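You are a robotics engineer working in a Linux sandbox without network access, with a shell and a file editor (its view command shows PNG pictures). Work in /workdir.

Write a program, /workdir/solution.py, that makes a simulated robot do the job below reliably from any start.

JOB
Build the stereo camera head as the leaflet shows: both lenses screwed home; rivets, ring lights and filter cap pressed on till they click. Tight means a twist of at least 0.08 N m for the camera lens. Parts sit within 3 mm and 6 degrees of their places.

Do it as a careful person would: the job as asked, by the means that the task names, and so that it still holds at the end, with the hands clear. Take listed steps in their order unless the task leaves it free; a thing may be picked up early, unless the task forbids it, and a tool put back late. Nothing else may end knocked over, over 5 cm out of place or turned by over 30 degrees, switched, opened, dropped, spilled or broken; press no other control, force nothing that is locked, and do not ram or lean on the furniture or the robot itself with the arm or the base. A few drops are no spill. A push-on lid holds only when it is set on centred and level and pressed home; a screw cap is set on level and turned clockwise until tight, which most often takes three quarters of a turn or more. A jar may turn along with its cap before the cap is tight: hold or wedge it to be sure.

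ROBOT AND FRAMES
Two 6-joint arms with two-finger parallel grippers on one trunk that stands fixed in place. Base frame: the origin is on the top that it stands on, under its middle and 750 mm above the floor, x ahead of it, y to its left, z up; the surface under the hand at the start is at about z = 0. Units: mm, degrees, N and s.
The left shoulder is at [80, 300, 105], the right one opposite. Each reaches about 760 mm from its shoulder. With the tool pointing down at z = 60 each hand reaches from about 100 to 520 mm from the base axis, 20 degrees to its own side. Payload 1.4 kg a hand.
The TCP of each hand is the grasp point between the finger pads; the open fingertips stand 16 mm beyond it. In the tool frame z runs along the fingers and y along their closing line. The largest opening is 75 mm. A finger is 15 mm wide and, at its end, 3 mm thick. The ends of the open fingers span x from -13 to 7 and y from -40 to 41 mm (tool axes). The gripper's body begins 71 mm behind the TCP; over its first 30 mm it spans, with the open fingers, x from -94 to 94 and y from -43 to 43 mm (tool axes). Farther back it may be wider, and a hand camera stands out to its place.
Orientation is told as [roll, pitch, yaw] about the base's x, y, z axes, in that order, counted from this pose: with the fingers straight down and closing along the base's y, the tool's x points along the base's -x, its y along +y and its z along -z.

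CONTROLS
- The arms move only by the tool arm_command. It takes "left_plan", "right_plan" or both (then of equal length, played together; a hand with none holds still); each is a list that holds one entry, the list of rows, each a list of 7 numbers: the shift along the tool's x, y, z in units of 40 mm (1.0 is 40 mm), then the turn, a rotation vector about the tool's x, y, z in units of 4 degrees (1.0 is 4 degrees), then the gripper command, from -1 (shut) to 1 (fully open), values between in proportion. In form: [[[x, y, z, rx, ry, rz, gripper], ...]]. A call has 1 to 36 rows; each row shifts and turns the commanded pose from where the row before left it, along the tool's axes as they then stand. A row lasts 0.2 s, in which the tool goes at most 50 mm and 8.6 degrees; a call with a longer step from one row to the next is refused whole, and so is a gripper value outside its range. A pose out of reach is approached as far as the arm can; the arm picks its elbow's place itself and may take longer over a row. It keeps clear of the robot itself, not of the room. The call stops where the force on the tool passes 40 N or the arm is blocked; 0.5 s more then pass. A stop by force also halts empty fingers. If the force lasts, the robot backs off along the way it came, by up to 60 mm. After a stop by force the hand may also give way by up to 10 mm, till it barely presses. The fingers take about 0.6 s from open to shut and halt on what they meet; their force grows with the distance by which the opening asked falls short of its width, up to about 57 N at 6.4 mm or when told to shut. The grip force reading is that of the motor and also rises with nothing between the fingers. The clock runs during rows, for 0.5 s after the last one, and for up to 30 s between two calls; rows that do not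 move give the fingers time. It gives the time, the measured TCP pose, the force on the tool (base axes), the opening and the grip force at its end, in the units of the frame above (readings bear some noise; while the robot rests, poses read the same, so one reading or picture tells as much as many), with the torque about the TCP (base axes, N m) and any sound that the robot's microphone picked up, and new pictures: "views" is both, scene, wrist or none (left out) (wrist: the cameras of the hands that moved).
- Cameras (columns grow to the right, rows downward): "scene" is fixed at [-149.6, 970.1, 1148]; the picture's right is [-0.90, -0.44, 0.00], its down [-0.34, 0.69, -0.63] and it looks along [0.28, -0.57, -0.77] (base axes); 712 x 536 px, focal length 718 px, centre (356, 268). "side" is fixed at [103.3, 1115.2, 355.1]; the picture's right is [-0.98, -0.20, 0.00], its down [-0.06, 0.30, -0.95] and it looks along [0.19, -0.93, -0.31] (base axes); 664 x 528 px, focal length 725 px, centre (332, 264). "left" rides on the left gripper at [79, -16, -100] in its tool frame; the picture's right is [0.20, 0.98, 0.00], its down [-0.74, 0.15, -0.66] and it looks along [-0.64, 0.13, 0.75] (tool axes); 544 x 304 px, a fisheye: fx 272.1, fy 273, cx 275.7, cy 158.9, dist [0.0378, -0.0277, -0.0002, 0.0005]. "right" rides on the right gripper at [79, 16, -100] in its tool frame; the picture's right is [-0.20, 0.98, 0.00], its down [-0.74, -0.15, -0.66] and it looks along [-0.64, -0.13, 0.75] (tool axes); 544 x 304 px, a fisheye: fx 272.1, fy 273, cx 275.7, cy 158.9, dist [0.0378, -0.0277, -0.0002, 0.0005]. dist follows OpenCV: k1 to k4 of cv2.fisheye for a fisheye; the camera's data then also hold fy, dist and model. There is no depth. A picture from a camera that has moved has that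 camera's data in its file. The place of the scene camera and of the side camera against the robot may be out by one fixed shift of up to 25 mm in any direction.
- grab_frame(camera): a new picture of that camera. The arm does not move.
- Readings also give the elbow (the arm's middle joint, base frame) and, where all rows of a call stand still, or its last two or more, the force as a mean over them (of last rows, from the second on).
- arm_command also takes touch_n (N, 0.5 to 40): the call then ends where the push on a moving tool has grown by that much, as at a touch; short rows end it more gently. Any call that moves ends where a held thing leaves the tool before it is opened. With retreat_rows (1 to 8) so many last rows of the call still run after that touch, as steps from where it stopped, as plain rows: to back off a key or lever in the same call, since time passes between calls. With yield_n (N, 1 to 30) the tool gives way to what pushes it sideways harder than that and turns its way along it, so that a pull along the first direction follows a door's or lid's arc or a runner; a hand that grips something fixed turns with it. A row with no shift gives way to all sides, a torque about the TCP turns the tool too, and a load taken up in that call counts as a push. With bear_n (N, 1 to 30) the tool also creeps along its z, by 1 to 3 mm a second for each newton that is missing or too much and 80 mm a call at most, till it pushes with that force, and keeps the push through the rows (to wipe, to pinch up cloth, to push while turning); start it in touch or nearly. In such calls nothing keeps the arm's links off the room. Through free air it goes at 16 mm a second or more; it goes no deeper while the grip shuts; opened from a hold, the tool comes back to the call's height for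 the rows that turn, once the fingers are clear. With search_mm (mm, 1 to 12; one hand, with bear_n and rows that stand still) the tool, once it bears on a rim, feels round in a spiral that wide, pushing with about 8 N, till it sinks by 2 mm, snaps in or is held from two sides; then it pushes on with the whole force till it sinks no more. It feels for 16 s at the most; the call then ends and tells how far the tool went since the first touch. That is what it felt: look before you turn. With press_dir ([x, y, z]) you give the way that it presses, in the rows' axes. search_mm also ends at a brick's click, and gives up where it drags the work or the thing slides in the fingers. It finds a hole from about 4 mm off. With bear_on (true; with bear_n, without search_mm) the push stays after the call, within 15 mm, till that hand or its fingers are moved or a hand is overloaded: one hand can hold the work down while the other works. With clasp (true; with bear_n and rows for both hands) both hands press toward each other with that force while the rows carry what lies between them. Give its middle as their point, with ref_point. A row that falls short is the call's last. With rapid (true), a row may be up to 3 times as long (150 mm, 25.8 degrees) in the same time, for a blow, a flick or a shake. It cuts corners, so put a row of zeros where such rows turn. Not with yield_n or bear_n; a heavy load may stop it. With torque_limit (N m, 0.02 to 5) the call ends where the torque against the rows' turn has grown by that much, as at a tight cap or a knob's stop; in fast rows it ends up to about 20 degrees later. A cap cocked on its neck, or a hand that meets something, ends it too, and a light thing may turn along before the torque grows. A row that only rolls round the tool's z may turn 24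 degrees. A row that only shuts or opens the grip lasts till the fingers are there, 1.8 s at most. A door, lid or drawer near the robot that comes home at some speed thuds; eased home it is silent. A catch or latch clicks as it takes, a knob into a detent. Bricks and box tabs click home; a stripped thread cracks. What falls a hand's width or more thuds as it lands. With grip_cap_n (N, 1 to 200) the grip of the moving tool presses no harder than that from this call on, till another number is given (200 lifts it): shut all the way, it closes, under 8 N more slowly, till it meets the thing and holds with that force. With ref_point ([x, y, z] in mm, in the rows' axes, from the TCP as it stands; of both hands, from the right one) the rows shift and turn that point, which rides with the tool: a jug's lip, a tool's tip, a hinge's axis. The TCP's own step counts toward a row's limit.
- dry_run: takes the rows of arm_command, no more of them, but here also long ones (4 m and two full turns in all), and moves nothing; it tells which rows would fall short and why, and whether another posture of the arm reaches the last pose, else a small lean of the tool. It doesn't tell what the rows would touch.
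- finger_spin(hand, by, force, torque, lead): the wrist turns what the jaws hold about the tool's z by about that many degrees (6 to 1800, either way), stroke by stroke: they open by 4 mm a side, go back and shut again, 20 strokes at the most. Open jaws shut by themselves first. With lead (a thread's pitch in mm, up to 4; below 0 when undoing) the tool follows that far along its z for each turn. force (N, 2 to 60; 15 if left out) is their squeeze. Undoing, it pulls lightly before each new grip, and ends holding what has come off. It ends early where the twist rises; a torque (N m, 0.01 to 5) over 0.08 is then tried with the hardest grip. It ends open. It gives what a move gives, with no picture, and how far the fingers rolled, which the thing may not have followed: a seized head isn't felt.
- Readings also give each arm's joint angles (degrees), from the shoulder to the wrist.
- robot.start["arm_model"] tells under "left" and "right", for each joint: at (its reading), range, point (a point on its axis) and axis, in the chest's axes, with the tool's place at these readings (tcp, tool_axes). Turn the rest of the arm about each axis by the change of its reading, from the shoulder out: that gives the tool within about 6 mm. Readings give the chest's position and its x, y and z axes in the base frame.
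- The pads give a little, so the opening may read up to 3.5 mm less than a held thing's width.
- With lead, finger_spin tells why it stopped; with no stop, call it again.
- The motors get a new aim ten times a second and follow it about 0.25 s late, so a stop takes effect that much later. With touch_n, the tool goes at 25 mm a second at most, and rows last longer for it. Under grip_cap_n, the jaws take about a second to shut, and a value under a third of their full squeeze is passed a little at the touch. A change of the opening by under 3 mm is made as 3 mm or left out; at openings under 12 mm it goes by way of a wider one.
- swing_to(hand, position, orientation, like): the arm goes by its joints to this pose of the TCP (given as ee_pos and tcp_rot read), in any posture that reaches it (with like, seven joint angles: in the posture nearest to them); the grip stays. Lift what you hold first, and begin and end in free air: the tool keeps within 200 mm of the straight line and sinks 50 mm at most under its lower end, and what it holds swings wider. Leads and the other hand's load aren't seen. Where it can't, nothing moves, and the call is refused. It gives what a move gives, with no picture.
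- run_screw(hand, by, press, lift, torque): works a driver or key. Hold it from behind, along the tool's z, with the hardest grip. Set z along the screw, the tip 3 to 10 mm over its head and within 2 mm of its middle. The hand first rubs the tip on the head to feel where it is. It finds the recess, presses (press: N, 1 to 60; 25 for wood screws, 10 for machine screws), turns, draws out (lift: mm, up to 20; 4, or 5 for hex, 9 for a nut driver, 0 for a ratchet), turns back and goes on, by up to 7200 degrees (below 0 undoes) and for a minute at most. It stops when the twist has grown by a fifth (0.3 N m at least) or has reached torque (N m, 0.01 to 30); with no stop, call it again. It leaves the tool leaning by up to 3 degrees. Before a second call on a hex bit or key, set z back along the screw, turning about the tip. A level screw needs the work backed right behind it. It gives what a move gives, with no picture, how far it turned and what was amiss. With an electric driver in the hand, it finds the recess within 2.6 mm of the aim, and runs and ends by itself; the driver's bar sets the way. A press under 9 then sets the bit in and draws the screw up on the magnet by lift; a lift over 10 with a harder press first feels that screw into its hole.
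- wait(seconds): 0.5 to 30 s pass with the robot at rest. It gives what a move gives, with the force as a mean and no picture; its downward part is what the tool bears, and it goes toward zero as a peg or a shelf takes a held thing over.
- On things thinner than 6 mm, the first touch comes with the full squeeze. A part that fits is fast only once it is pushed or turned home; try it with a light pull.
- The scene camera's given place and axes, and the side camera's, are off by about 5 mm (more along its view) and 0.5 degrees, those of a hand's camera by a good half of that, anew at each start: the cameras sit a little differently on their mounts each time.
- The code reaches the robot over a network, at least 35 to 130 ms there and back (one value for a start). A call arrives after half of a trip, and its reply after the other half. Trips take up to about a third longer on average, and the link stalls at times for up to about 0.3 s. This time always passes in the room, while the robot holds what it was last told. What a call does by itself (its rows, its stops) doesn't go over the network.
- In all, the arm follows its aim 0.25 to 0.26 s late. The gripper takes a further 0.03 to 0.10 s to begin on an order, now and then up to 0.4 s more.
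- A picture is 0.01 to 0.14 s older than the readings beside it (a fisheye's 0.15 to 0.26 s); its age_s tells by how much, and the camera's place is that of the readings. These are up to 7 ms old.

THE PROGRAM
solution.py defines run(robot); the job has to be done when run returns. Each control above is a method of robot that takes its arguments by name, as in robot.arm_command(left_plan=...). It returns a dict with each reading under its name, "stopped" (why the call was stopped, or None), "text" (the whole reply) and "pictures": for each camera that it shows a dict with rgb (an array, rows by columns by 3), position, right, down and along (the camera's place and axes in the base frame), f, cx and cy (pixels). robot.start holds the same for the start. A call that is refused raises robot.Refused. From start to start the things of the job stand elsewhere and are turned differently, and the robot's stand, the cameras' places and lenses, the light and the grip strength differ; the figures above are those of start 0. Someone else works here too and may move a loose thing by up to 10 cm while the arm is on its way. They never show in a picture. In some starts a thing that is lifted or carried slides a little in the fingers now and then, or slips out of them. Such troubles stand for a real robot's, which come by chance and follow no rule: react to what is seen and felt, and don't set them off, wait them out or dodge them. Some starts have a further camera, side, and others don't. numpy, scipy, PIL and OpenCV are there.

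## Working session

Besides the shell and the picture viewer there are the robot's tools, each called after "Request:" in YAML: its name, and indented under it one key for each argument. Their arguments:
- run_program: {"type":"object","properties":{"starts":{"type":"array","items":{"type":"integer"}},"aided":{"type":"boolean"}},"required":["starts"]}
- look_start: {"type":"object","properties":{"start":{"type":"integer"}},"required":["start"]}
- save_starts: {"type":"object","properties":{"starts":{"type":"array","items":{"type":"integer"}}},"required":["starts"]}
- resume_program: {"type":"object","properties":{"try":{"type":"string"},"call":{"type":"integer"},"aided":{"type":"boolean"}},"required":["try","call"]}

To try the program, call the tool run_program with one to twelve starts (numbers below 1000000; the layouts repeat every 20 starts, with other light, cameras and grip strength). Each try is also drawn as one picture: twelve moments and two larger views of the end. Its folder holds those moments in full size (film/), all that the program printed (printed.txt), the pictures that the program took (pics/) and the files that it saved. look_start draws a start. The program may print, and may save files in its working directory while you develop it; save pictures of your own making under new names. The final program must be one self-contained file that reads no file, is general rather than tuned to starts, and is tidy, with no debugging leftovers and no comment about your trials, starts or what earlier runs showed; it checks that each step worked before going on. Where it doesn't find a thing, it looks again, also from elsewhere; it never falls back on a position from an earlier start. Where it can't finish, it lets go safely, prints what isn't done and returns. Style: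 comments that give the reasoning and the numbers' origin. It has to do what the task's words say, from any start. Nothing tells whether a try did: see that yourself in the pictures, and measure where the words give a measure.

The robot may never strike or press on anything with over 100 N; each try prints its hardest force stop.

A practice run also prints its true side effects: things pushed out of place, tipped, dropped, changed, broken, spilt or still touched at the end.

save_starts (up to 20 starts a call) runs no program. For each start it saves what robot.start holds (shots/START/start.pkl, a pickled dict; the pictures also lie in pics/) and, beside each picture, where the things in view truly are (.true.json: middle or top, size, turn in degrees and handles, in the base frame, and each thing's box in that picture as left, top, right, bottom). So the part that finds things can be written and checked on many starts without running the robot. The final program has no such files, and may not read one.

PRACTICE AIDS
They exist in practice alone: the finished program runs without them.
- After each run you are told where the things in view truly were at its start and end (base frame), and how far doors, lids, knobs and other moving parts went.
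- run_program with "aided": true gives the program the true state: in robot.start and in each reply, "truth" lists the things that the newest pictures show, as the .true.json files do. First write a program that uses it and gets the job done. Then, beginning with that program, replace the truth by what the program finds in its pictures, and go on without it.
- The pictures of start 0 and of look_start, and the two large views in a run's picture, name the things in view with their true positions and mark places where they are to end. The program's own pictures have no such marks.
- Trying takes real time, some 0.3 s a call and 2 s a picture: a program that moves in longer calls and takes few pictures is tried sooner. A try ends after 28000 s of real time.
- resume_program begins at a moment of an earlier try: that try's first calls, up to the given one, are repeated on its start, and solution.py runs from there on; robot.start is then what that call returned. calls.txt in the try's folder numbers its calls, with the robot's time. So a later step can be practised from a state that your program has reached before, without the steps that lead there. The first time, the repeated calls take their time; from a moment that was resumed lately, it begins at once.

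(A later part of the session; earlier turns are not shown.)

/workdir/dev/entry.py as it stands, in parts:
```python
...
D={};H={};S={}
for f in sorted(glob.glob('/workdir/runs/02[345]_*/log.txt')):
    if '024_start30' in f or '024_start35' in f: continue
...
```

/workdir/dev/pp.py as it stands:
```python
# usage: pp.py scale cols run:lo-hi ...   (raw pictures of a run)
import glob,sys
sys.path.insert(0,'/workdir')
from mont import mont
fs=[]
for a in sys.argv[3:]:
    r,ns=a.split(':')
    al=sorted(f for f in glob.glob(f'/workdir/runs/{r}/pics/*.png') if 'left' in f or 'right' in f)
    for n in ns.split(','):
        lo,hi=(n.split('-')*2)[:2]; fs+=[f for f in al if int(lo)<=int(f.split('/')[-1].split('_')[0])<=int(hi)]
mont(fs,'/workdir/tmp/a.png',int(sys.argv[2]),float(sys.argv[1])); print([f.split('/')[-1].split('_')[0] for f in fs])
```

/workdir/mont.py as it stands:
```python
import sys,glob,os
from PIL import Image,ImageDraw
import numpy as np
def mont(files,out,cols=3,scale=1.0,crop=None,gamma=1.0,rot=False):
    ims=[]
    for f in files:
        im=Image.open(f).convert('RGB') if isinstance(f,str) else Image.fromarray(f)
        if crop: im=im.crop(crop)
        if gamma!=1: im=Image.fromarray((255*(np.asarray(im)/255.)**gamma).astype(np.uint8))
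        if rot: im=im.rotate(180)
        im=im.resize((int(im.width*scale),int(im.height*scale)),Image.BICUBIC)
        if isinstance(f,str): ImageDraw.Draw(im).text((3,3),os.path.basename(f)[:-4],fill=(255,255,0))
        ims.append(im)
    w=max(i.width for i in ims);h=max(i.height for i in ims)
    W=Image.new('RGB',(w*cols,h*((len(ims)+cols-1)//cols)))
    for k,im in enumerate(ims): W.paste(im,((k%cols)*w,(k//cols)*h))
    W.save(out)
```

View /workdir/runs/037_start108/film.png

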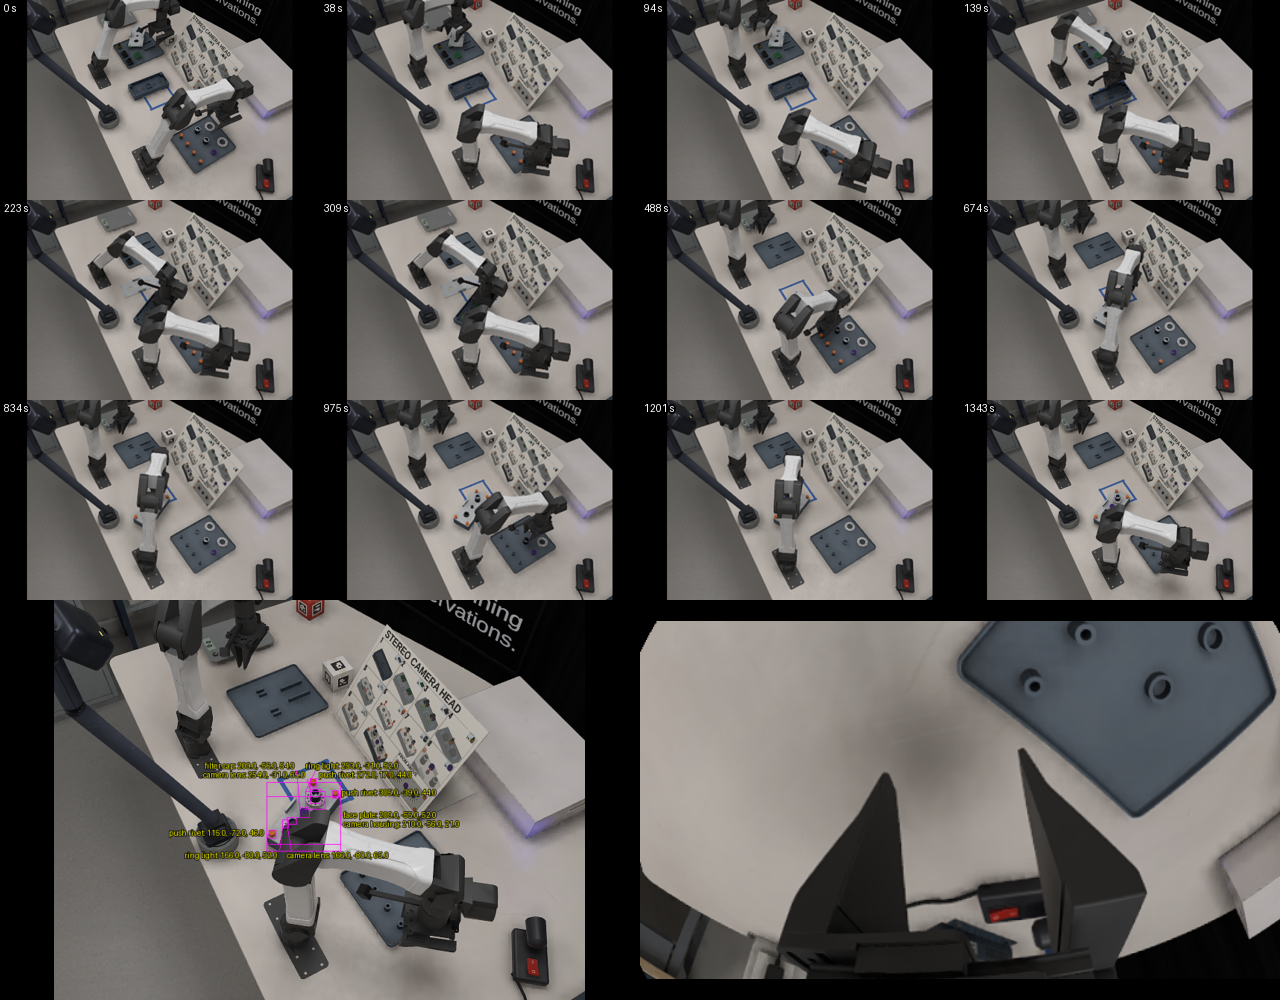

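```bash
cd /workdir && for f in runs/03[1369]_start*/log.txt runs/029_start*/log.txt; do grep -H -B4 -A3 "heard: pop" $f | grep -v "share" | sed 's/runs\///; s/\/log.txt//' | cut -c1-130; done | head -90; sed -n 476,510p runs/037_start108/calls.txt | tr '\n' ';'; python dev/pp.py 0.8 3 037_start108:526-549
```

```text
031_start101- 418   666   !! arm_command  head pan, tilt: [16.8, 59.8]
031_start101- 418   666 bear 12 [-0.26 -0.54 -0.52 -0.13  0.09 -0.14] [-0.7, -1.33, 10.35]
031_start101- 419   668   !! arm_command  head pan, tilt: [16.8, 59.8]|heard: snap
031_start101- 419   668 bear 16 [-0.35 -0.88 -1.68 -0.35  0.08 -0.13] [-1.06, -0.7, 15.88]
031_start101: 420   670   !! arm_command  head pan, tilt: [16.8, 59.8]|heard: pop
031_start101- 421   671   !! arm_command  head pan, tilt: [16.8, 59.8]|heard: snap
031_start101- 422   672   !! arm_command  head pan, tilt: [16.8, 59.8]
031_start86- 321   493 seen [-0.31  0.33  1.94  0.27 -0.64  0.24]
031_start86- 322   495 bear 8 [ 1.23 -0.62  0.64 -0.29 -0.33  0.19] [-1.77, -0.88, 6.93]
031_start86- 323   497   !! arm_command  heard: snap
031_start86- 323   497 bear 12 [ 1.07 -0.72 -0.87 -0.27 -0.24  0.09] [-0.95, 1.74, 12.35]
031_start86: 324   499   !! arm_command  heard: pop
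031_start86- 325   500   !! arm_command  heard: snap
--
031_start86- 357   550 bear 8 [-0.05 -0.17  0.39  0.25 -0.03 -0.05] [-0.34, -0.65, 6.4]
031_start86- 358   551 bear 12 [-0.08  0.02  0.01  0.19 -0.22  0.06] [-0.49, -0.93, 11.09]
031_start86- 359   553   !! arm_command  heard: snap
031_start86- 359   553 bear 16 [-0.22  0.01 -1.08 -0.16  0.01  0.05] [-1.17, -1.41, 14.85]
031_start86: 360   555   !! arm_command  heard: pop
031_start86- 361   556   !! arm_command  heard: snap
036_start109- 358   572 bear 8 [ 0.25 -0.29  0.54 -0.02  0.07 -0.03] [-0.27, -0.43, 5.93]
036_start109- 359   574 bear 12 [ 0.33  0.1   0.05 -0.2  -0.06  0.08] [-0.32, -1.4, 10.73]
036_start109- 360   575   !! arm_command  heard: snap
036_start109- 360   575 bear 16 [ 0.59 -0.53 -1.25 -0.07 -0.01  0.18] [-0.29, 0.86, 16.3]
036_start109: 361   577   !! arm_command  heard: pop
036_start109- 362   578   !! arm_command  heard: snap
--
036_start109- 439   705 seen [-0.06 -0.62  1.7   0.22  0.12 -0.08]
036_start109- 440   707 bear 8 [-0.06 -0.61  0.52 -0.1   0.13  0.12] [-0.17, -0.78, 9.05]
036_start109- 441   709   !! arm_command  heard: snap
036_start109- 441   709 bear 12 [ 0.4  -0.68 -0.97 -0.35 -0.   -0.17] [-1.09, -1.42, 12.2]
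036_start109: 442   710   !! arm_command  heard: pop
036_start109- 443   712   !! arm_command  heard: snap
036_start110- 408   652 bear 8 [ 1.04 -0.49  0.52 -0.38 -0.39  0.08] [0.73, 0.85, 8.19]
036_start110- 409   654 bear 12 [ 1.13 -0.54 -0.06 -0.26 -0.58  0.06] [-0.22, -0.69, 12.2]
036_start110- 410   656   !! arm_command  heard: snap
036_start110- 410   656 bear 16 [ 2.47 -1.43 -1.17 -0.26 -0.58 -0.04] [0.04, 0.39, 15.71]
036_start110: 411   657   !! arm_command  heard: pop
036_start110- 412   658   !! arm_command  heard: snap
029_start48- 427   671 bear 8 [-0.09  0.59  0.62 -0.03  0.13  0.04] [0.62, 0.58, 7.63]
029_start48- 428   673 bear 12 [ 0.26  0.53 -0.07  0.03  0.05  0.04] [0.36, 0.41, 12.54]
029_start48- 429   674   !! arm_command  heard: snap
029_start48- 429   674 bear 16 [ 0.53  0.09 -1.18 -0.03  0.13 -0.06] [-1.04, -0.22, 14.0]
029_start48: 430   676   !! arm_command  heard: pop
029_start48- 431   678   !! arm_command  heard: snap
029_start53- 440   701 bear 8 [-0.19  0.14  0.11 -0.09 -0.07 -0.09] [0.63, 2.23, 7.93]
029_start53- 441   703 bear 12 [ 0.47 -0.   -0.62  0.06 -0.21 -0.08] [0.17, 1.69, 11.2]
029_start53- 442   705   !! arm_command  heard: snap
029_start53- 442   705 bear 16 [-0.11  0.08 -2.19  0.07  0.08  0.2 ] [-1.09, -1.43, 12.64]
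029_start53: 443   706   !! arm_command  heard: pop
029_start53- 444   708   !! arm_command  heard: snap
029_start56- 429   679 seen [ 0.05 -0.36  1.98  0.59 -0.2  -0.13]
029_start56- 430   681 bear 8 [-0.15 -0.15  0.21 -0.24  0.01  0.11] [-1.67, -1.77, 6.54]
029_start56- 431   683   !! arm_command  heard: snap
029_start56- 431   683 bear 12 [ 0.32 -0.45 -1.32 -0.07 -0.14 -0.09] [0.56, 1.2, 13.55]
029_start56: 432   685   !! arm_command  heard: pop
029_start56- 433   686   !! arm_command  heard: snap
--
029_start56- 460   727 bear 8 [ 0.02 -0.05  0.3  -0.23 -0.17 -0.08] [-0.46, 1.3, 8.99]
029_start56- 461   729 bear 12 [ 0.15 -0.04 -0.   -0.2  -0.07  0.01] [-0.8, 0.84, 11.1]
029_start56- 462   731   !! arm_command  heard: snap
029_start56- 462   731 bear 16 [ 0.11 -0.28 -1.12 -0.08  0.    0.01] [-1.26, 1.16, 15.83]
029_start56: 463   732   !! arm_command  heard: pop
029_start56- 464   734   !! arm_command  heard: snap
--
029_start56- 668  1148 bear 12 [ 0.3  -0.31  0.11 -0.11 -0.15  0.05] [-0.96, -0.46, 10.09]
029_start56- 669  1150 bear 16 [ 0.49 -0.64 -0.27 -0.25 -0.13  0.06] [-1.43, -0.75, 14.07]
029_start56- 670  1151   !! arm_command  heard: snap
029_start56- 670  1151 bear 20 [ 0.8  -0.33 -1.28 -0.19 -0.21  0.06] [-3.03, -0.42, 17.79]
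029_start56: 671  1153   !! arm_command  heard: pop
029_start56- 672  1154   !! arm_command  heard: snap
476 759.5 s grab_frame;477 762.5 s arm_command;478 765.1 s arm_command;479 767.8 s arm_command;480 767.9 s grab_frame;481 770.9 s arm_command;482 773.5 s arm_command;483 776.1 s arm_command;484 776.2 s grab_frame;485 778.4 s arm_command;486 780.0 s arm_command;487 781.2 s arm_command;488 782.4 s arm_command;489 784.2 s arm_command;490 786.0 s arm_command;491 786.1 s grab_frame;492 788.2 s arm_command;493 789.7 s arm_command;494 791.3 s arm_command;495 791.4 s grab_frame;496 795.7 s arm_command;497 796.5 s swing_to;498 796.6 s grab_frame;499 798.1 s arm_command;500 798.2 s grab_frame;501 800.9 s arm_command;502 803.5 s arm_command;503 803.6 s grab_frame;504 805.1 s arm_command;505 806.9 s arm_command;506 807.0 s grab_frame;507 811.1 s arm_command;508 811.9 s swing_to;509 811.9 s grab_frame;510 815.0 s arm_command;['526', '530', '534', '541', '546', '549']
```

View /workdir/tmp/a.png

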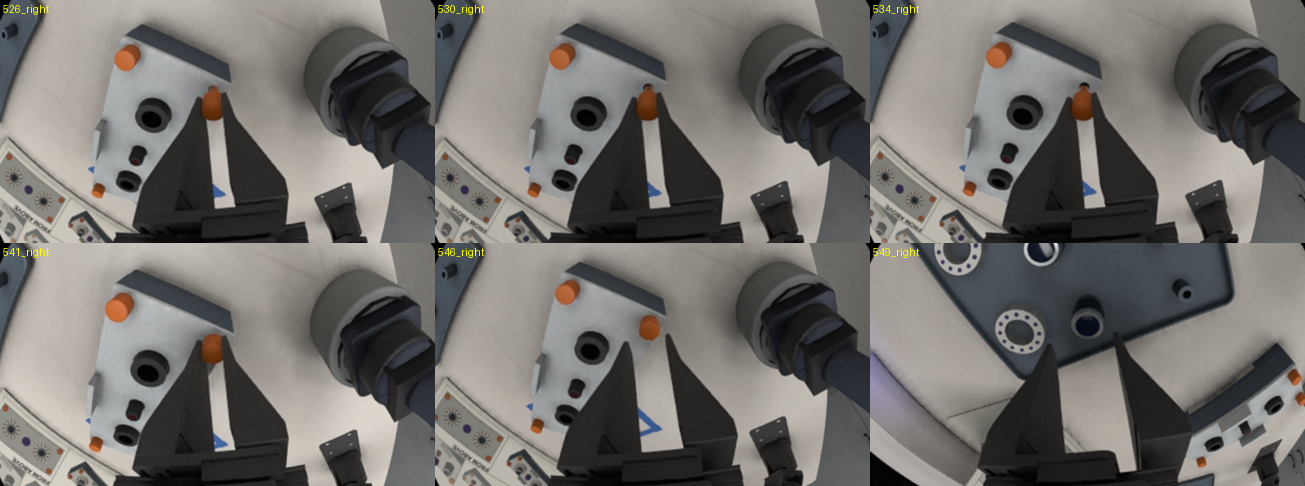

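```bash
cd /workdir; ls; ls src; wc -l solution.py; cat build.sh; ls runs | tail -30
```

```text
__pycache__
build.sh
dev
exp1.py
exp2.py
exp3.py
exp4.py
exp5.py
exp6.py
explib.py
explib2.py
kin.py
mont.py
pics
runs
shots
solution.py
src
src_024
src_025
src_029
src_030
src_031
src_032
src_036
start0
tmp
a_geom.py
b_shape.py
c_view.py
d_parts.py
e_belief.py
f_arm.py
g_watch.py
h_hands.py
i_job.py
2031 solution.py
#!/bin/bash
# usage: build.sh dev extra.py | build.sh final
cd /workdir
if [ "$1" = final ]; then cat src/*.py | grep -v '# DEV$' > solution.py
else cat src/*.py dev/hooks.py $2 > solution.py; fi
python -m py_compile solution.py
032_start95
032_start97
032_start98
033_start84
034_start84
035_start84
036_start100
036_start102
036_start103
036_start104
036_start105
036_start106
036_start107
036_start109
036_start110
036_start113
036_start116
036_start124
037_start108
037_start111
037_start112
037_start115
037_start117
037_start118
037_start119
037_start121
037_start125
037_start134
037_start144
037_start145
```

```bash
cd /workdir; cat src/i_*
```

```text
# ---------------------------------------------------------------------------------------------
# The job.
# ---------------------------------------------------------------------------------------------

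HOVER = 2.0         # a part waits this far over its hole while its aim is checked
TRIES = 5           # for each step
REACH = 425.0       # how far from its base an arm still gets over a rivet's hole, fingers down
PLATE_Z = WALL_Z + 0.3
FACE_Z = PLATE_Z + PLATE_T
MOUNT_Z = STANDOFF_Z + BOARD_T
MOUNT_TOP = MOUNT_Z + MOUNT_H
POST_Z = 40.0       # where a rivet meets the housing
NOSE_TOP = FLOOR_Z + 42.4
LENS_Z, LENS_TURNS = 49.1, 3      # a lens runs down 3 mm on a thread of 1 mm pitch
CAP_Z = 46.9
# The pads slip round a lens at 0.008 N m or more for each N of squeeze, so a light grip gives what
# is asked and spares the thread. Tight is those 0.08 N m, and 0.07 that the last joint's friction may add.
SCREW_GRIP, TIGHT = 18.0, 0.15


class Step:
    """A part and its place. Heights are those of the part's foot over the table.
    seat: gives its pose in the housing when home, and mouth, where to aim it on the way in.
    entry: where it meets its pins or hole, which it must hit to within so many mm at span from its axis.
    ledge: where it may catch once it is guided. stop: how far short of home it is lowered."""

    def __init__(self, kind, seat, entry, within, span=0.0, mouth=None, ledge=None, finish=None, stop=0.0):
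        self.kind, self.name, self.seat, self.mouth = kind, kind.name, seat, mouth or seat
        self.entry, self.within, self.span, self.ledge = entry, within, span, ledge
        self.finish, self.stop = finish, stop
        self.part, self.turned = None, np.eye(4)
        self.entered = self.fast = self.done = False
        self.wound = 0      # degrees that it has been screwed in

    def engaged(self):
        """The height under which it counts as in. A press fit may hold it up once it is past its last edge."""
        near_home = self.seat()[2, 3] + self.stop + 2.5
        return max(near_home, (self.ledge or self.entry) - 3) if self.kind in (RIVET, CAP, RING) else near_home


class Job(Hands):
    def __init__(self, robot):
        super().__init__(robot)

        def at(x, y, z):
            return lambda: flat(x, y, z)

        def on(step, z):
            return lambda: flat(*step.part.local[:2, 3], z)

        def barrels():      # the mounts have a mm of play on their pins
            a, b = (step.part.local[:2, 3] for step in mounts)
            return flat(*(a + b) / 2, PLATE_Z, math.degrees(math.atan2(a[1] - b[1], a[0] - b[0])))

        def plate_hole(x, y):   # on the side of it that is toward the housing's hole
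            def mouth():
                off = min(apply(self.plate.local, [(*c, 0) for c in CORNERS])[:, :2] - [x, y], key=norm)
                return flat(*[x, y] + off * max(1 - 0.2 / norm(off), 0), FACE_Z - SHANK)
            return mouth

        ends = (LENS_X, -LENS_X)
        # The fingers reach below a board and get no deeper into the housing: it slides down the pins by itself.
        boards = [Step(BOARD, at(x, 0, STANDOFF_Z), PIN_Z, 0.8, 16.5, stop=8.5) for x in ends]
        mounts = [Step(MOUNT, at(x, 0, MOUNT_Z), PIN_Z, 0.7, 16.5) for x in ends]
        projector = Step(PROJECTOR, at(0, 0, FLOOR_Z), SOCKET_Z + 0.4, 0.65, 10)
        plate = Step(PLATE, at(0, 0, PLATE_Z), MOUNT_TOP, 0.7, LENS_X, barrels, MOUNT_TOP)
        rivets = [Step(RIVET, at(*c, FACE_Z - SHANK), FACE_Z, 0.5, mouth=plate_hole(*c), ledge=POST_Z,
                       finish=self.press, stop=2) for c in CORNERS]
        lenses = [Step(LENS, on(mount, LENS_Z), MOUNT_TOP, 0.5, finish=self.screw, stop=LENS_TURNS) for mount in mounts]
        cap = Step(CAP, on(projector, CAP_Z), NOSE_TOP, 0.5, finish=self.press, stop=2)
        rings = [Step(RING, on(lens, FACE_Z), LENS_Z + KNURL_TOP, 0.8, ledge=MOUNT_TOP, finish=self.press, stop=2)
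                 for lens in lenses]
        self.begun = False
        self.steps = [*boards, *mounts, projector, plate, *rivets, *lenses, cap, *rings]

    def fitted(self):
        return [step.part for step in self.steps if step.done]

    def loose(self, kind):
        return [t for t in self.all(kind) if t not in self.fitted()]

    # -- getting ready

    def look_round(self):
        for arm in self.arms:
            for T in self.lookouts(arm, ARCS[:1])[2:]:
                arm.travel(T)
                if arm.find_mount():
                    break
            arm.park()
        for arm in self.arms:
            self.survey(arm, self.lookouts(arm, ARCS[:2]), self.things)

    def strain(self, T):
        """How far the arms must reach for a housing at T; the one with the rivets also works 40 mm higher."""
        corners = apply(T, [(*c, 0) for c in CORNERS])[:, :2]
        rivets = [t for t in self.loose(RIVET) + self.loose(RING) if t.known]
        high = self.arm_for(rivets[0]) if rivets else None
        return max(np.linalg.norm(corners - arm.base, axis=1).max() - 40 * (arm is not high) for arm in self.arms)

    def place_housing(self):
        """Carry it, by a wall and just off the table, to where both arms reach all of it."""
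        housing = self.housing
        self.find(housing)
        arm, start = self.arm_for(housing), housing.pose
        costs = {g: self.grasp_cost(arm, housing, g) / 10 for g in HOUSING.grasps}

        def carry(T, grasp):    # the last joint can't go round, and stops at about 125 degrees
            a, b = start @ grasp.pose, T @ grasp.pose
            angle = wrap(yaw_of(T) - yaw_of(start))
            twist = arm.twist(a) + angle - arm.bearing(b) + arm.bearing(a)
            return 0.1 * abs(angle) + 5 * max(abs(twist) - 100, 0)

        places = [flat(x, y, 0, yaw_of(start) + a) for x in range(160, 241, 10) for y in range(-90, 91, 10)
                  for a in range(-150, 151, 15)]
        goal = self.free_place(housing, places, lambda T: self.strain(T) + min(costs[g] + carry(T, g) for g in costs))
        log('housing goal', goal[:2, 3], yaw_of(goal), self.strain(goal), 'from', start[:2, 3], yaw_of(start), self.strain(start))  # DEV
        if self.strain(start) < self.strain(goal) + 15 and start[0, 3] > goal[0, 3] - 15:
            return
        grasp = self.best_grasp(arm, housing, lambda g: 5 * carry(goal, g) + self.reach_cost(arm, goal @ g.hold))
        self.pick(arm, housing, grasp)
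        self.lift(arm, 18)
        # It turns halfway, where it is farthest from the leaflet and the trays.
        halfway = (start[:3, 3] + goal[:3, 3]) / 2
        for T in (frame(halfway, start[:3, :3]), frame(halfway, goal[:3, :3]), goal):
            housing.home = T
            arm.move(raised(T, 18) @ inv(housing.local), 60)
            self.check_hold(arm, self.observe(arm, housing))
        arm.move(raised(goal, 1) @ inv(housing.local), 20, free=False)
        self.set_down(arm, goal)
        self.watch(arm, housing)
        log('housing at', gap(goal, housing.pose))  # DEV

    def clear_plate(self):
        """If the face plate lies on or over the parts that go in before it, lay it on the table."""
        plate = self.plate
        self.find(plate)
        under = [t for kind in (BOARD, MOUNT, PROJECTOR) for t in self.loose(kind)]
        free = [t.known and outline_gap(plate.pose, PLATE.half, apply(t.pose, t.kind.margin @ np.eye(2, 3))) > 3
                for t in under]
        if all(free) or plate.pose[2, 3] < 2:
            return
        arm, start = self.arm_for(plate), plate.pose
        grasp = self.best_grasp(arm, plate)
        side = np.sign(arm.base[1])
        places = [flat(x, side * y, 0, yaw) for x in range(180, 301, 15) for y in range(100, 361, 15)
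                  for yaw in range(0, 360, 30)]
        goal = self.free_place(plate, places, lambda T: abs(arm.twist(T @ grasp.pose)) / 3
                               + abs(norm((T @ grasp.pose)[:2, 3] - arm.base) - 250) / 3
                               + 3 * max(50 - outline_gap(self.housing.pose, HOUSING.half, apply(T, PLATE.spots)), 0))
        log('plate goal', goal[:2, 3], yaw_of(goal))  # DEV
        self.pick(arm, plate, grasp)
        self.lift(arm, 35)
        arm.travel(raised(goal, 25) @ inv(plate.local))
        plate.home = goal
        self.check_hold(arm, self.observe(arm, plate))
        self.set_down(arm, goal)
        self.watch(arm, plate)
        self.survey(arm, sorted(self.lookouts(arm), key=lambda T: norm(T[:2, 3] - start[:2, 3]))[:4],
                    under, lambda: all(t.known for t in under))

    # -- fitting a part

    def seat(self, step):
        return self.housing.pose @ step.seat() @ step.turned

    def mouth(self, step, z):
        """The pose in which the part is lined up for its way in, at height z."""
        T = self.housing.pose @ step.mouth() @ step.turned
        return raised(T, z - step.mouth()[2, 3])

    def over_seat(self, step, z):
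        """The tool's pose that has the part on its seat's axis at height z."""
        return raised(self.seat(step), z - step.seat()[2, 3]) @ inv(step.part.local)

    def level(self, step):
        """The part's height, measured from the housing."""
        return apply(inv(self.housing.pose), step.part.pose[:3, 3])[2]

    def past(self, step, edge):
        return self.level(step) < edge - 1.2

    def review(self, arm):
        """Look at the housing, with all that is in it, and at the held part."""
        seen = self.observe(arm, self.housing, arm.held)
        self.check_hold(arm, seen)
        # Only the face plate is large enough to hide it; no other part goes in unless the housing is seen.
        if seen[self.housing] is False or not (seen[self.housing] or arm.held is self.plate):
            self.lose(self.housing)
            raise Setback("the housing isn't where it was")

    def stir(self):
        """After a touch the housing may have moved a little, and its parts within their play."""
        self.belief.loosen(self.housing, spread(0.4, 0, 0, 0.25))
        for part in self.fitted():
            self.belief.loosen(part, spread(0.35, 0, 0, 0.3 if part.kind.period else 0))

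    def bring(self, arm, step):
        """Carry the part over its place, in whichever of its like turns suits the hand best."""
        part = step.part
        self.check_slide(arm)

        def cost(turned):
            T = self.housing.pose @ step.seat() @ turned @ inv(part.local)
            rise = step.entry + HOVER - step.seat()[2, 3]
            return self.awkward(arm, T, part, arm.grasp.width) + self.reach_cost(arm, raised(T, rise))

        step.turned = min((flat(yaw=a) for a in range(0, 360, step.kind.period or 15)), key=cost)
        log('seat cost', cost(step.turned), yaw_of(self.seat(step) @ inv(part.local)))  # DEV
        if cost(step.turned) >= 1000:
            raise Setback(f"the {step.name}'s place is out of reach")
        self.clear_way(arm)
        if step.kind is PLATE:      # first beside the housing, where it doesn't hide it
            beside = flat(y=np.sign(arm.grasp.pose[1, 3]) * -50)
            arm.travel(self.mouth(step, step.entry + 22) @ beside @ inv(part.local))
            self.review(arm)
            arm.move(self.mouth(step, step.entry + 14) @ inv(part.local))
        else:
            arm.travel(self.mouth(step, step.entry + 18) @ inv(part.local))
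        self.review(arm)

    def enter(self, arm, step, offset):
        """Line the part up HOVER over its entry and dip it in. Tells whether it went in."""
        part = step.part
        ends = apply(part.local, [(step.span, 0, 0), (-step.span, 0, 0)])
        for _ in range(3):
            self.check_slide(arm)
            goal = moved(self.mouth(step, step.entry), np.r_[HOVER * arm.dip_line()[0] + offset, 0, 0, 0])
            arm.settle(goal @ inv(part.local), ends, 0.8 * step.within, 3)
            self.review(arm)
            miss = gap(self.mouth(step, step.entry), part.pose)
            aside = norm((miss[:3] - offset - miss[2] * arm.dip_line()[0])[:2])
            log('hover', aside, miss)  # DEV
            if math.hypot(aside, step.span * math.radians(miss[5])) < step.within and 0.5 < miss[2] < 3.5:
                break
        return self.dip(arm, step, step.entry)

    def dip(self, arm, step, edge):
        """Lower the part past an edge with the shoulder alone: one moving joint keeps its line, six don't.
        The shoulder may stick some 2 mm short, so the aim then goes deeper. Tells whether it got past."""
        q, above, shoulder = arm.q.copy(), self.level(step) - edge, arm.dip_line()[1]
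        for depths in (np.linspace(0, above + 3.5, 5)[1:], above + np.array([4.7, 6])):
            arm.play([q - depth * shoulder for depth in depths], free=False)
            log('dipped', gap(self.mouth(step, edge), step.part.pose), arm.reply[arm.side + '_mean force'])  # DEV
            if self.past(step, edge):
                return True
        return False

    def sink(self, arm, step, z):
        """Lower the part on its seat's axis toward height z.
        The soft joints make 0.5 N of each mm that it stays short."""
        arm.move(self.over_seat(step, z), 12, free=False)
        log('sunk', z, gap(self.seat(step), step.part.pose), 'level', self.level(step), arm.reply[arm.side + '_mean force'])  # DEV

    def wiggle(self, arm, step):
        """The part is guided, but bears on an edge. Lean on it lightly and push it to and fro, each
        time along another line, until it drops. What guides it is light and slides along."""
        for k in range(12):
            if self.past(step, step.ledge):
                break
            q = arm.joints(self.mouth(step, self.level(step)) @ inv(step.part.local), arm.q)
            arm.play([q] * 3, free=False, force=0.85 * math.sqrt(k) * turn((0, 0, 160 * k))[:, 0] - 2.0 * UP)
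            log('wiggle', k, gap(self.seat(step), step.part.pose), arm.reply[arm.side + '_mean force'])  # DEV
        arm.push(np.zeros(3), 2)

    def hop(self, arm, step):
        """A rivet is through the plate, but stands beside the hole under it. Sliding would drag the
        housing round, so it hops: up by less than the plate is thick, across with the plate in tow, and down."""
        height = min(self.level(step), PLATE_Z) + 1.3
        for k in range(8):
            # Pressed on the rim of the plate's hole it reads up to 2.3 mm low, and has to be lined up anew.
            if self.past(step, step.ledge) or self.level(step) > FACE_Z - 2.5:
                break
            spot = 0.35 * math.sqrt(k) * turn((0, 0, 137 * k))[:, 0] + 1.3 * arm.dip_line()[0] * [1, 1, 0]
            arm.move(raised(arm.pose, height - self.level(step)), 12, free=False)
            arm.move(moved(self.over_seat(step, height), np.r_[spot, 0, 0, 0]), 12, free=False)
            log('hop', k, gap(self.seat(step), step.part.pose), self.level(step))  # DEV
            self.dip(arm, step, step.ledge)

    def insert(self, arm, step):
        home = step.seat()[2, 3]
        for k in range(7):
            # The pictures may be off by some tenths of a mm, so later tries spiral round the aim.
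            inside = self.enter(arm, step, 0.33 * math.sqrt(k) * (k > 1) * turn((0, 0, 137 * k))[:, 0])
            if step.ledge and (inside or step.ledge == step.entry):
                if step.ledge < step.entry:
                    self.sink(arm, step, step.ledge - 3.5)
                if not self.past(step, step.ledge):
                    (self.hop if step.kind is RIVET else self.wiggle)(arm, step)
                    self.stir()
                inside = self.past(step, step.ledge)
            if inside:
                self.sink(arm, step, home + step.stop - 1.5)
                self.stir()
                self.belief.loosen(step.part, spread(0.3, 0.5, 1, 0.5))
                self.review(arm)
                log('seen', gap(self.seat(step), step.part.pose))  # DEV
                if self.level(step) < step.engaged():
                    return
        raise Setback(f"the {step.name} won't go in")

    def press(self, arm, step):
        """Push straight down, harder and harder, until it clicks. From about 25 N on a part slides in the fingers."""
        for newtons in range(8, 29, 4):
            if not self.belief.latched:
                q = arm.joints(self.over_seat(step, self.level(step)), arm.q)
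                arm.play([q] * 4, free=False, force=-newtons * UP)
                log('bear', newtons, gap(self.seat(step), step.part.pose), arm.reply[arm.side + '_mean force'])  # DEV
        return self.belief.latched

    def screw(self, arm, step):
        """Turn the lens clockwise, stroke by stroke, until the pads slip round it with enough twist.
        Slipping pads walk off it, so the strokes are short from just before the thread's end on."""
        start, axis = arm.pose, frame(step.part.pose[:3, 3])

        def pose(angle):
            return axis @ flat(yaw=angle) @ inv(axis) @ start

        def roll(begin, end, **options):
            path = [arm.q]
            for angle in np.linspace(begin, end, math.ceil(abs(end - begin) / 7.5) + 1)[1:]:
                path.append(arm.joints(pose(angle), path[-1]))
            arm.play(path[1:], free=False, **options)
            return arm.reply[arm.side + "_ft_torque"][2]

        def limit(by):      # as far as the joints allow, with the last one at most 80 degrees off its middle
            angle = 0
            while np.sign(by) * (arm.twist(start) + angle) < 80 and arm.room(pose(angle + by)) > 3:
                angle += by
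            return angle

        first, last = limit(5), limit(-5)
        if first - last < 40:
            raise Setback("there is no room to turn the lens")
        angle, tight, squeeze = 0, 0, SCREW_GRIP
        for stroke in range(40):
            span = min(max(360 * LENS_TURNS - 15 - step.wound, 20), first - last)
            if stroke or last > -20:
                begin = np.clip(span / 2, last + span, first)
                arm.grip(arm.grasp.width + 8)
                roll(angle, begin)
                angle = begin
            end = max(angle - span, last)
            arm.grip(0, squeeze)
            twist = roll(angle, end, force=-4 * UP)
            log('stroke', step.wound + angle - end, twist, squeeze, arm.width, arm.reply[arm.side + '_gripper_force'], arm.pose[2, 3] - start[2, 3])  # DEV
            if not self.holding(arm):
                raise Setback("the fingers have slipped off the lens")
            step.wound, angle = step.wound + angle - end, end
            # Two strokes must agree: one reading alone may come from a joint that stuck.
            tight = tight + 1 if twist > TIGHT and step.wound >= 360 * LENS_TURNS else 0
            if tight == 2:
                return True
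            if not tight and step.wound > 360 * LENS_TURNS + 20:
                squeeze = min(squeeze + 3, 33)
            arm.push(np.zeros(3), 2)
        return False

    def inspect(self, arm, step):
        """See that the part sits right, and from now on count it as one with the housing."""
        part, seat = step.part, step.seat() @ step.turned
        seen = self.observe(arm, self.housing, part)[part]
        miss = gap(seat, part.local)
        right = seen and norm(miss[:3]) < 2.5 and norm(miss[3:5]) < 4
        log('PLACED', step.name, seen, miss, part.local[2, 3])  # DEV
        if not step.fast and not (right and not step.finish):
            if seen:
                step.entered = bool(step.finish and norm(miss[:2]) < 2.5 and miss[2] < step.stop + 2.5)
            else:
                self.lose(part)
            raise Setback(f"the {step.name} doesn't sit right")
        pose = moved(seat, miss * [1, 1, 0, 0, 0, 1] * bool(right))
        doubt = spread(0.4, 0.1, 0.1, 0.4 if part.kind.period else 0.01)
        self.hand_over(part, self.housing, doubt, self.housing.pose @ pose)
        step.done = part.seated = True

    def fit(self, step):
        if not self.housing.known:
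            self.regain_housing()
        # A part that went astray in an earlier try comes first: it may be in the way.
        step.part = step.part or min(self.loose(step.kind), key=lambda t: (not t.sure, not t.known, t.pose[0, 3]))
        part = step.part
        if not part.sure:
            self.find(part)
            step.entered &= bool(step.finish) and norm(gap(self.seat(step), part.pose)[:3]) < step.stop + 4
        arm = part.arm if part.holder else self.arm_for(part)
        if not step.fast:
            if arm.held is not part:
                self.pick(arm, part, self.best_grasp(arm, part))
                if not step.entered:
                    self.belief.latched = False
                    self.lift(arm, 30)
                    log('in hand', inv(part.local)[:3, 3], tilt_of(part.pose))  # DEV
            if not step.entered:
                self.bring(arm, step)
                checkpoint(self, 'over')  # DEV
                self.insert(arm, step)
                step.entered, step.wound = True, 0
            try:    # a part that hangs askew is taken anew for this
                step.fast = bool(step.finish and not self.askew(arm) and step.finish(arm, step))
            finally:    # what may be fast is never lifted again
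                short = 0 if step.fast or not step.finish else step.stop
                self.let_go(arm, self.housing, raised(self.seat(step), short))
                if step.finish == self.press:   # a catch may take or let go as the fingers open
                    step.fast = self.belief.latched
        self.inspect(arm, step)

    def regain_housing(self):
        self.find(self.housing)
        if self.strain(self.housing.pose) > REACH and not self.plate.seated:
            for arm in self.arms:
                if arm.held:
                    self.put_back(arm)
            self.place_housing()

    def recover(self):
        """After a setback: see what the hands still hold, and get clear. A part that is held well stays in the hand."""
        for arm in self.arms:
            part = arm.held
            if part and not self.holding(arm):
                arm.held, arm.force = None, np.zeros(3)
                self.lose(part)
            elif part and (not part.known or part.kind is HOUSING or not self.begun):
                self.put_back(arm)
            if not arm.parked:
                arm.play(arm.rise(), free=False, force=np.zeros(3))

    def attempt(self, action, *arguments):
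        for left in reversed(range(TRIES)):
            try:
                if left < TRIES - 1:
                    self.recover()
                return action(*arguments)
            except Setback as why:
                log('SETBACK', why)  # DEV
                if not left:
                    raise

    def prepare(self):
        self.attempt(self.look_round)
        self.attempt(self.place_housing)
        self.attempt(self.clear_plate)

    def assemble(self):
        self.begun = True
        for step in self.steps:
            if not step.done:
                checkpoint(self, 'before')  # DEV
                self.attempt(self.fit, step)
        for arm in self.arms:
            arm.park()

    def give_up(self):
        """Put back what the hands hold, and get clear. One thing that fails doesn't hold up the rest."""
        self.begun = False
        for action in (self.recover, self.recover, *(arm.park for arm in self.arms)):
            try:
                action()
            except Setback as why:
                print("While clearing up:", why)
        print("Not done:", ", ".join(step.name for step in self.steps if not step.done) or "parking the arms")


def run(robot):
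    job = Job(robot)
    try:
        job.prepare()
        job.assemble()
        print("The camera head is built.")
    except Setback as why:
        print("Giving up:", why)
        job.give_up()
```

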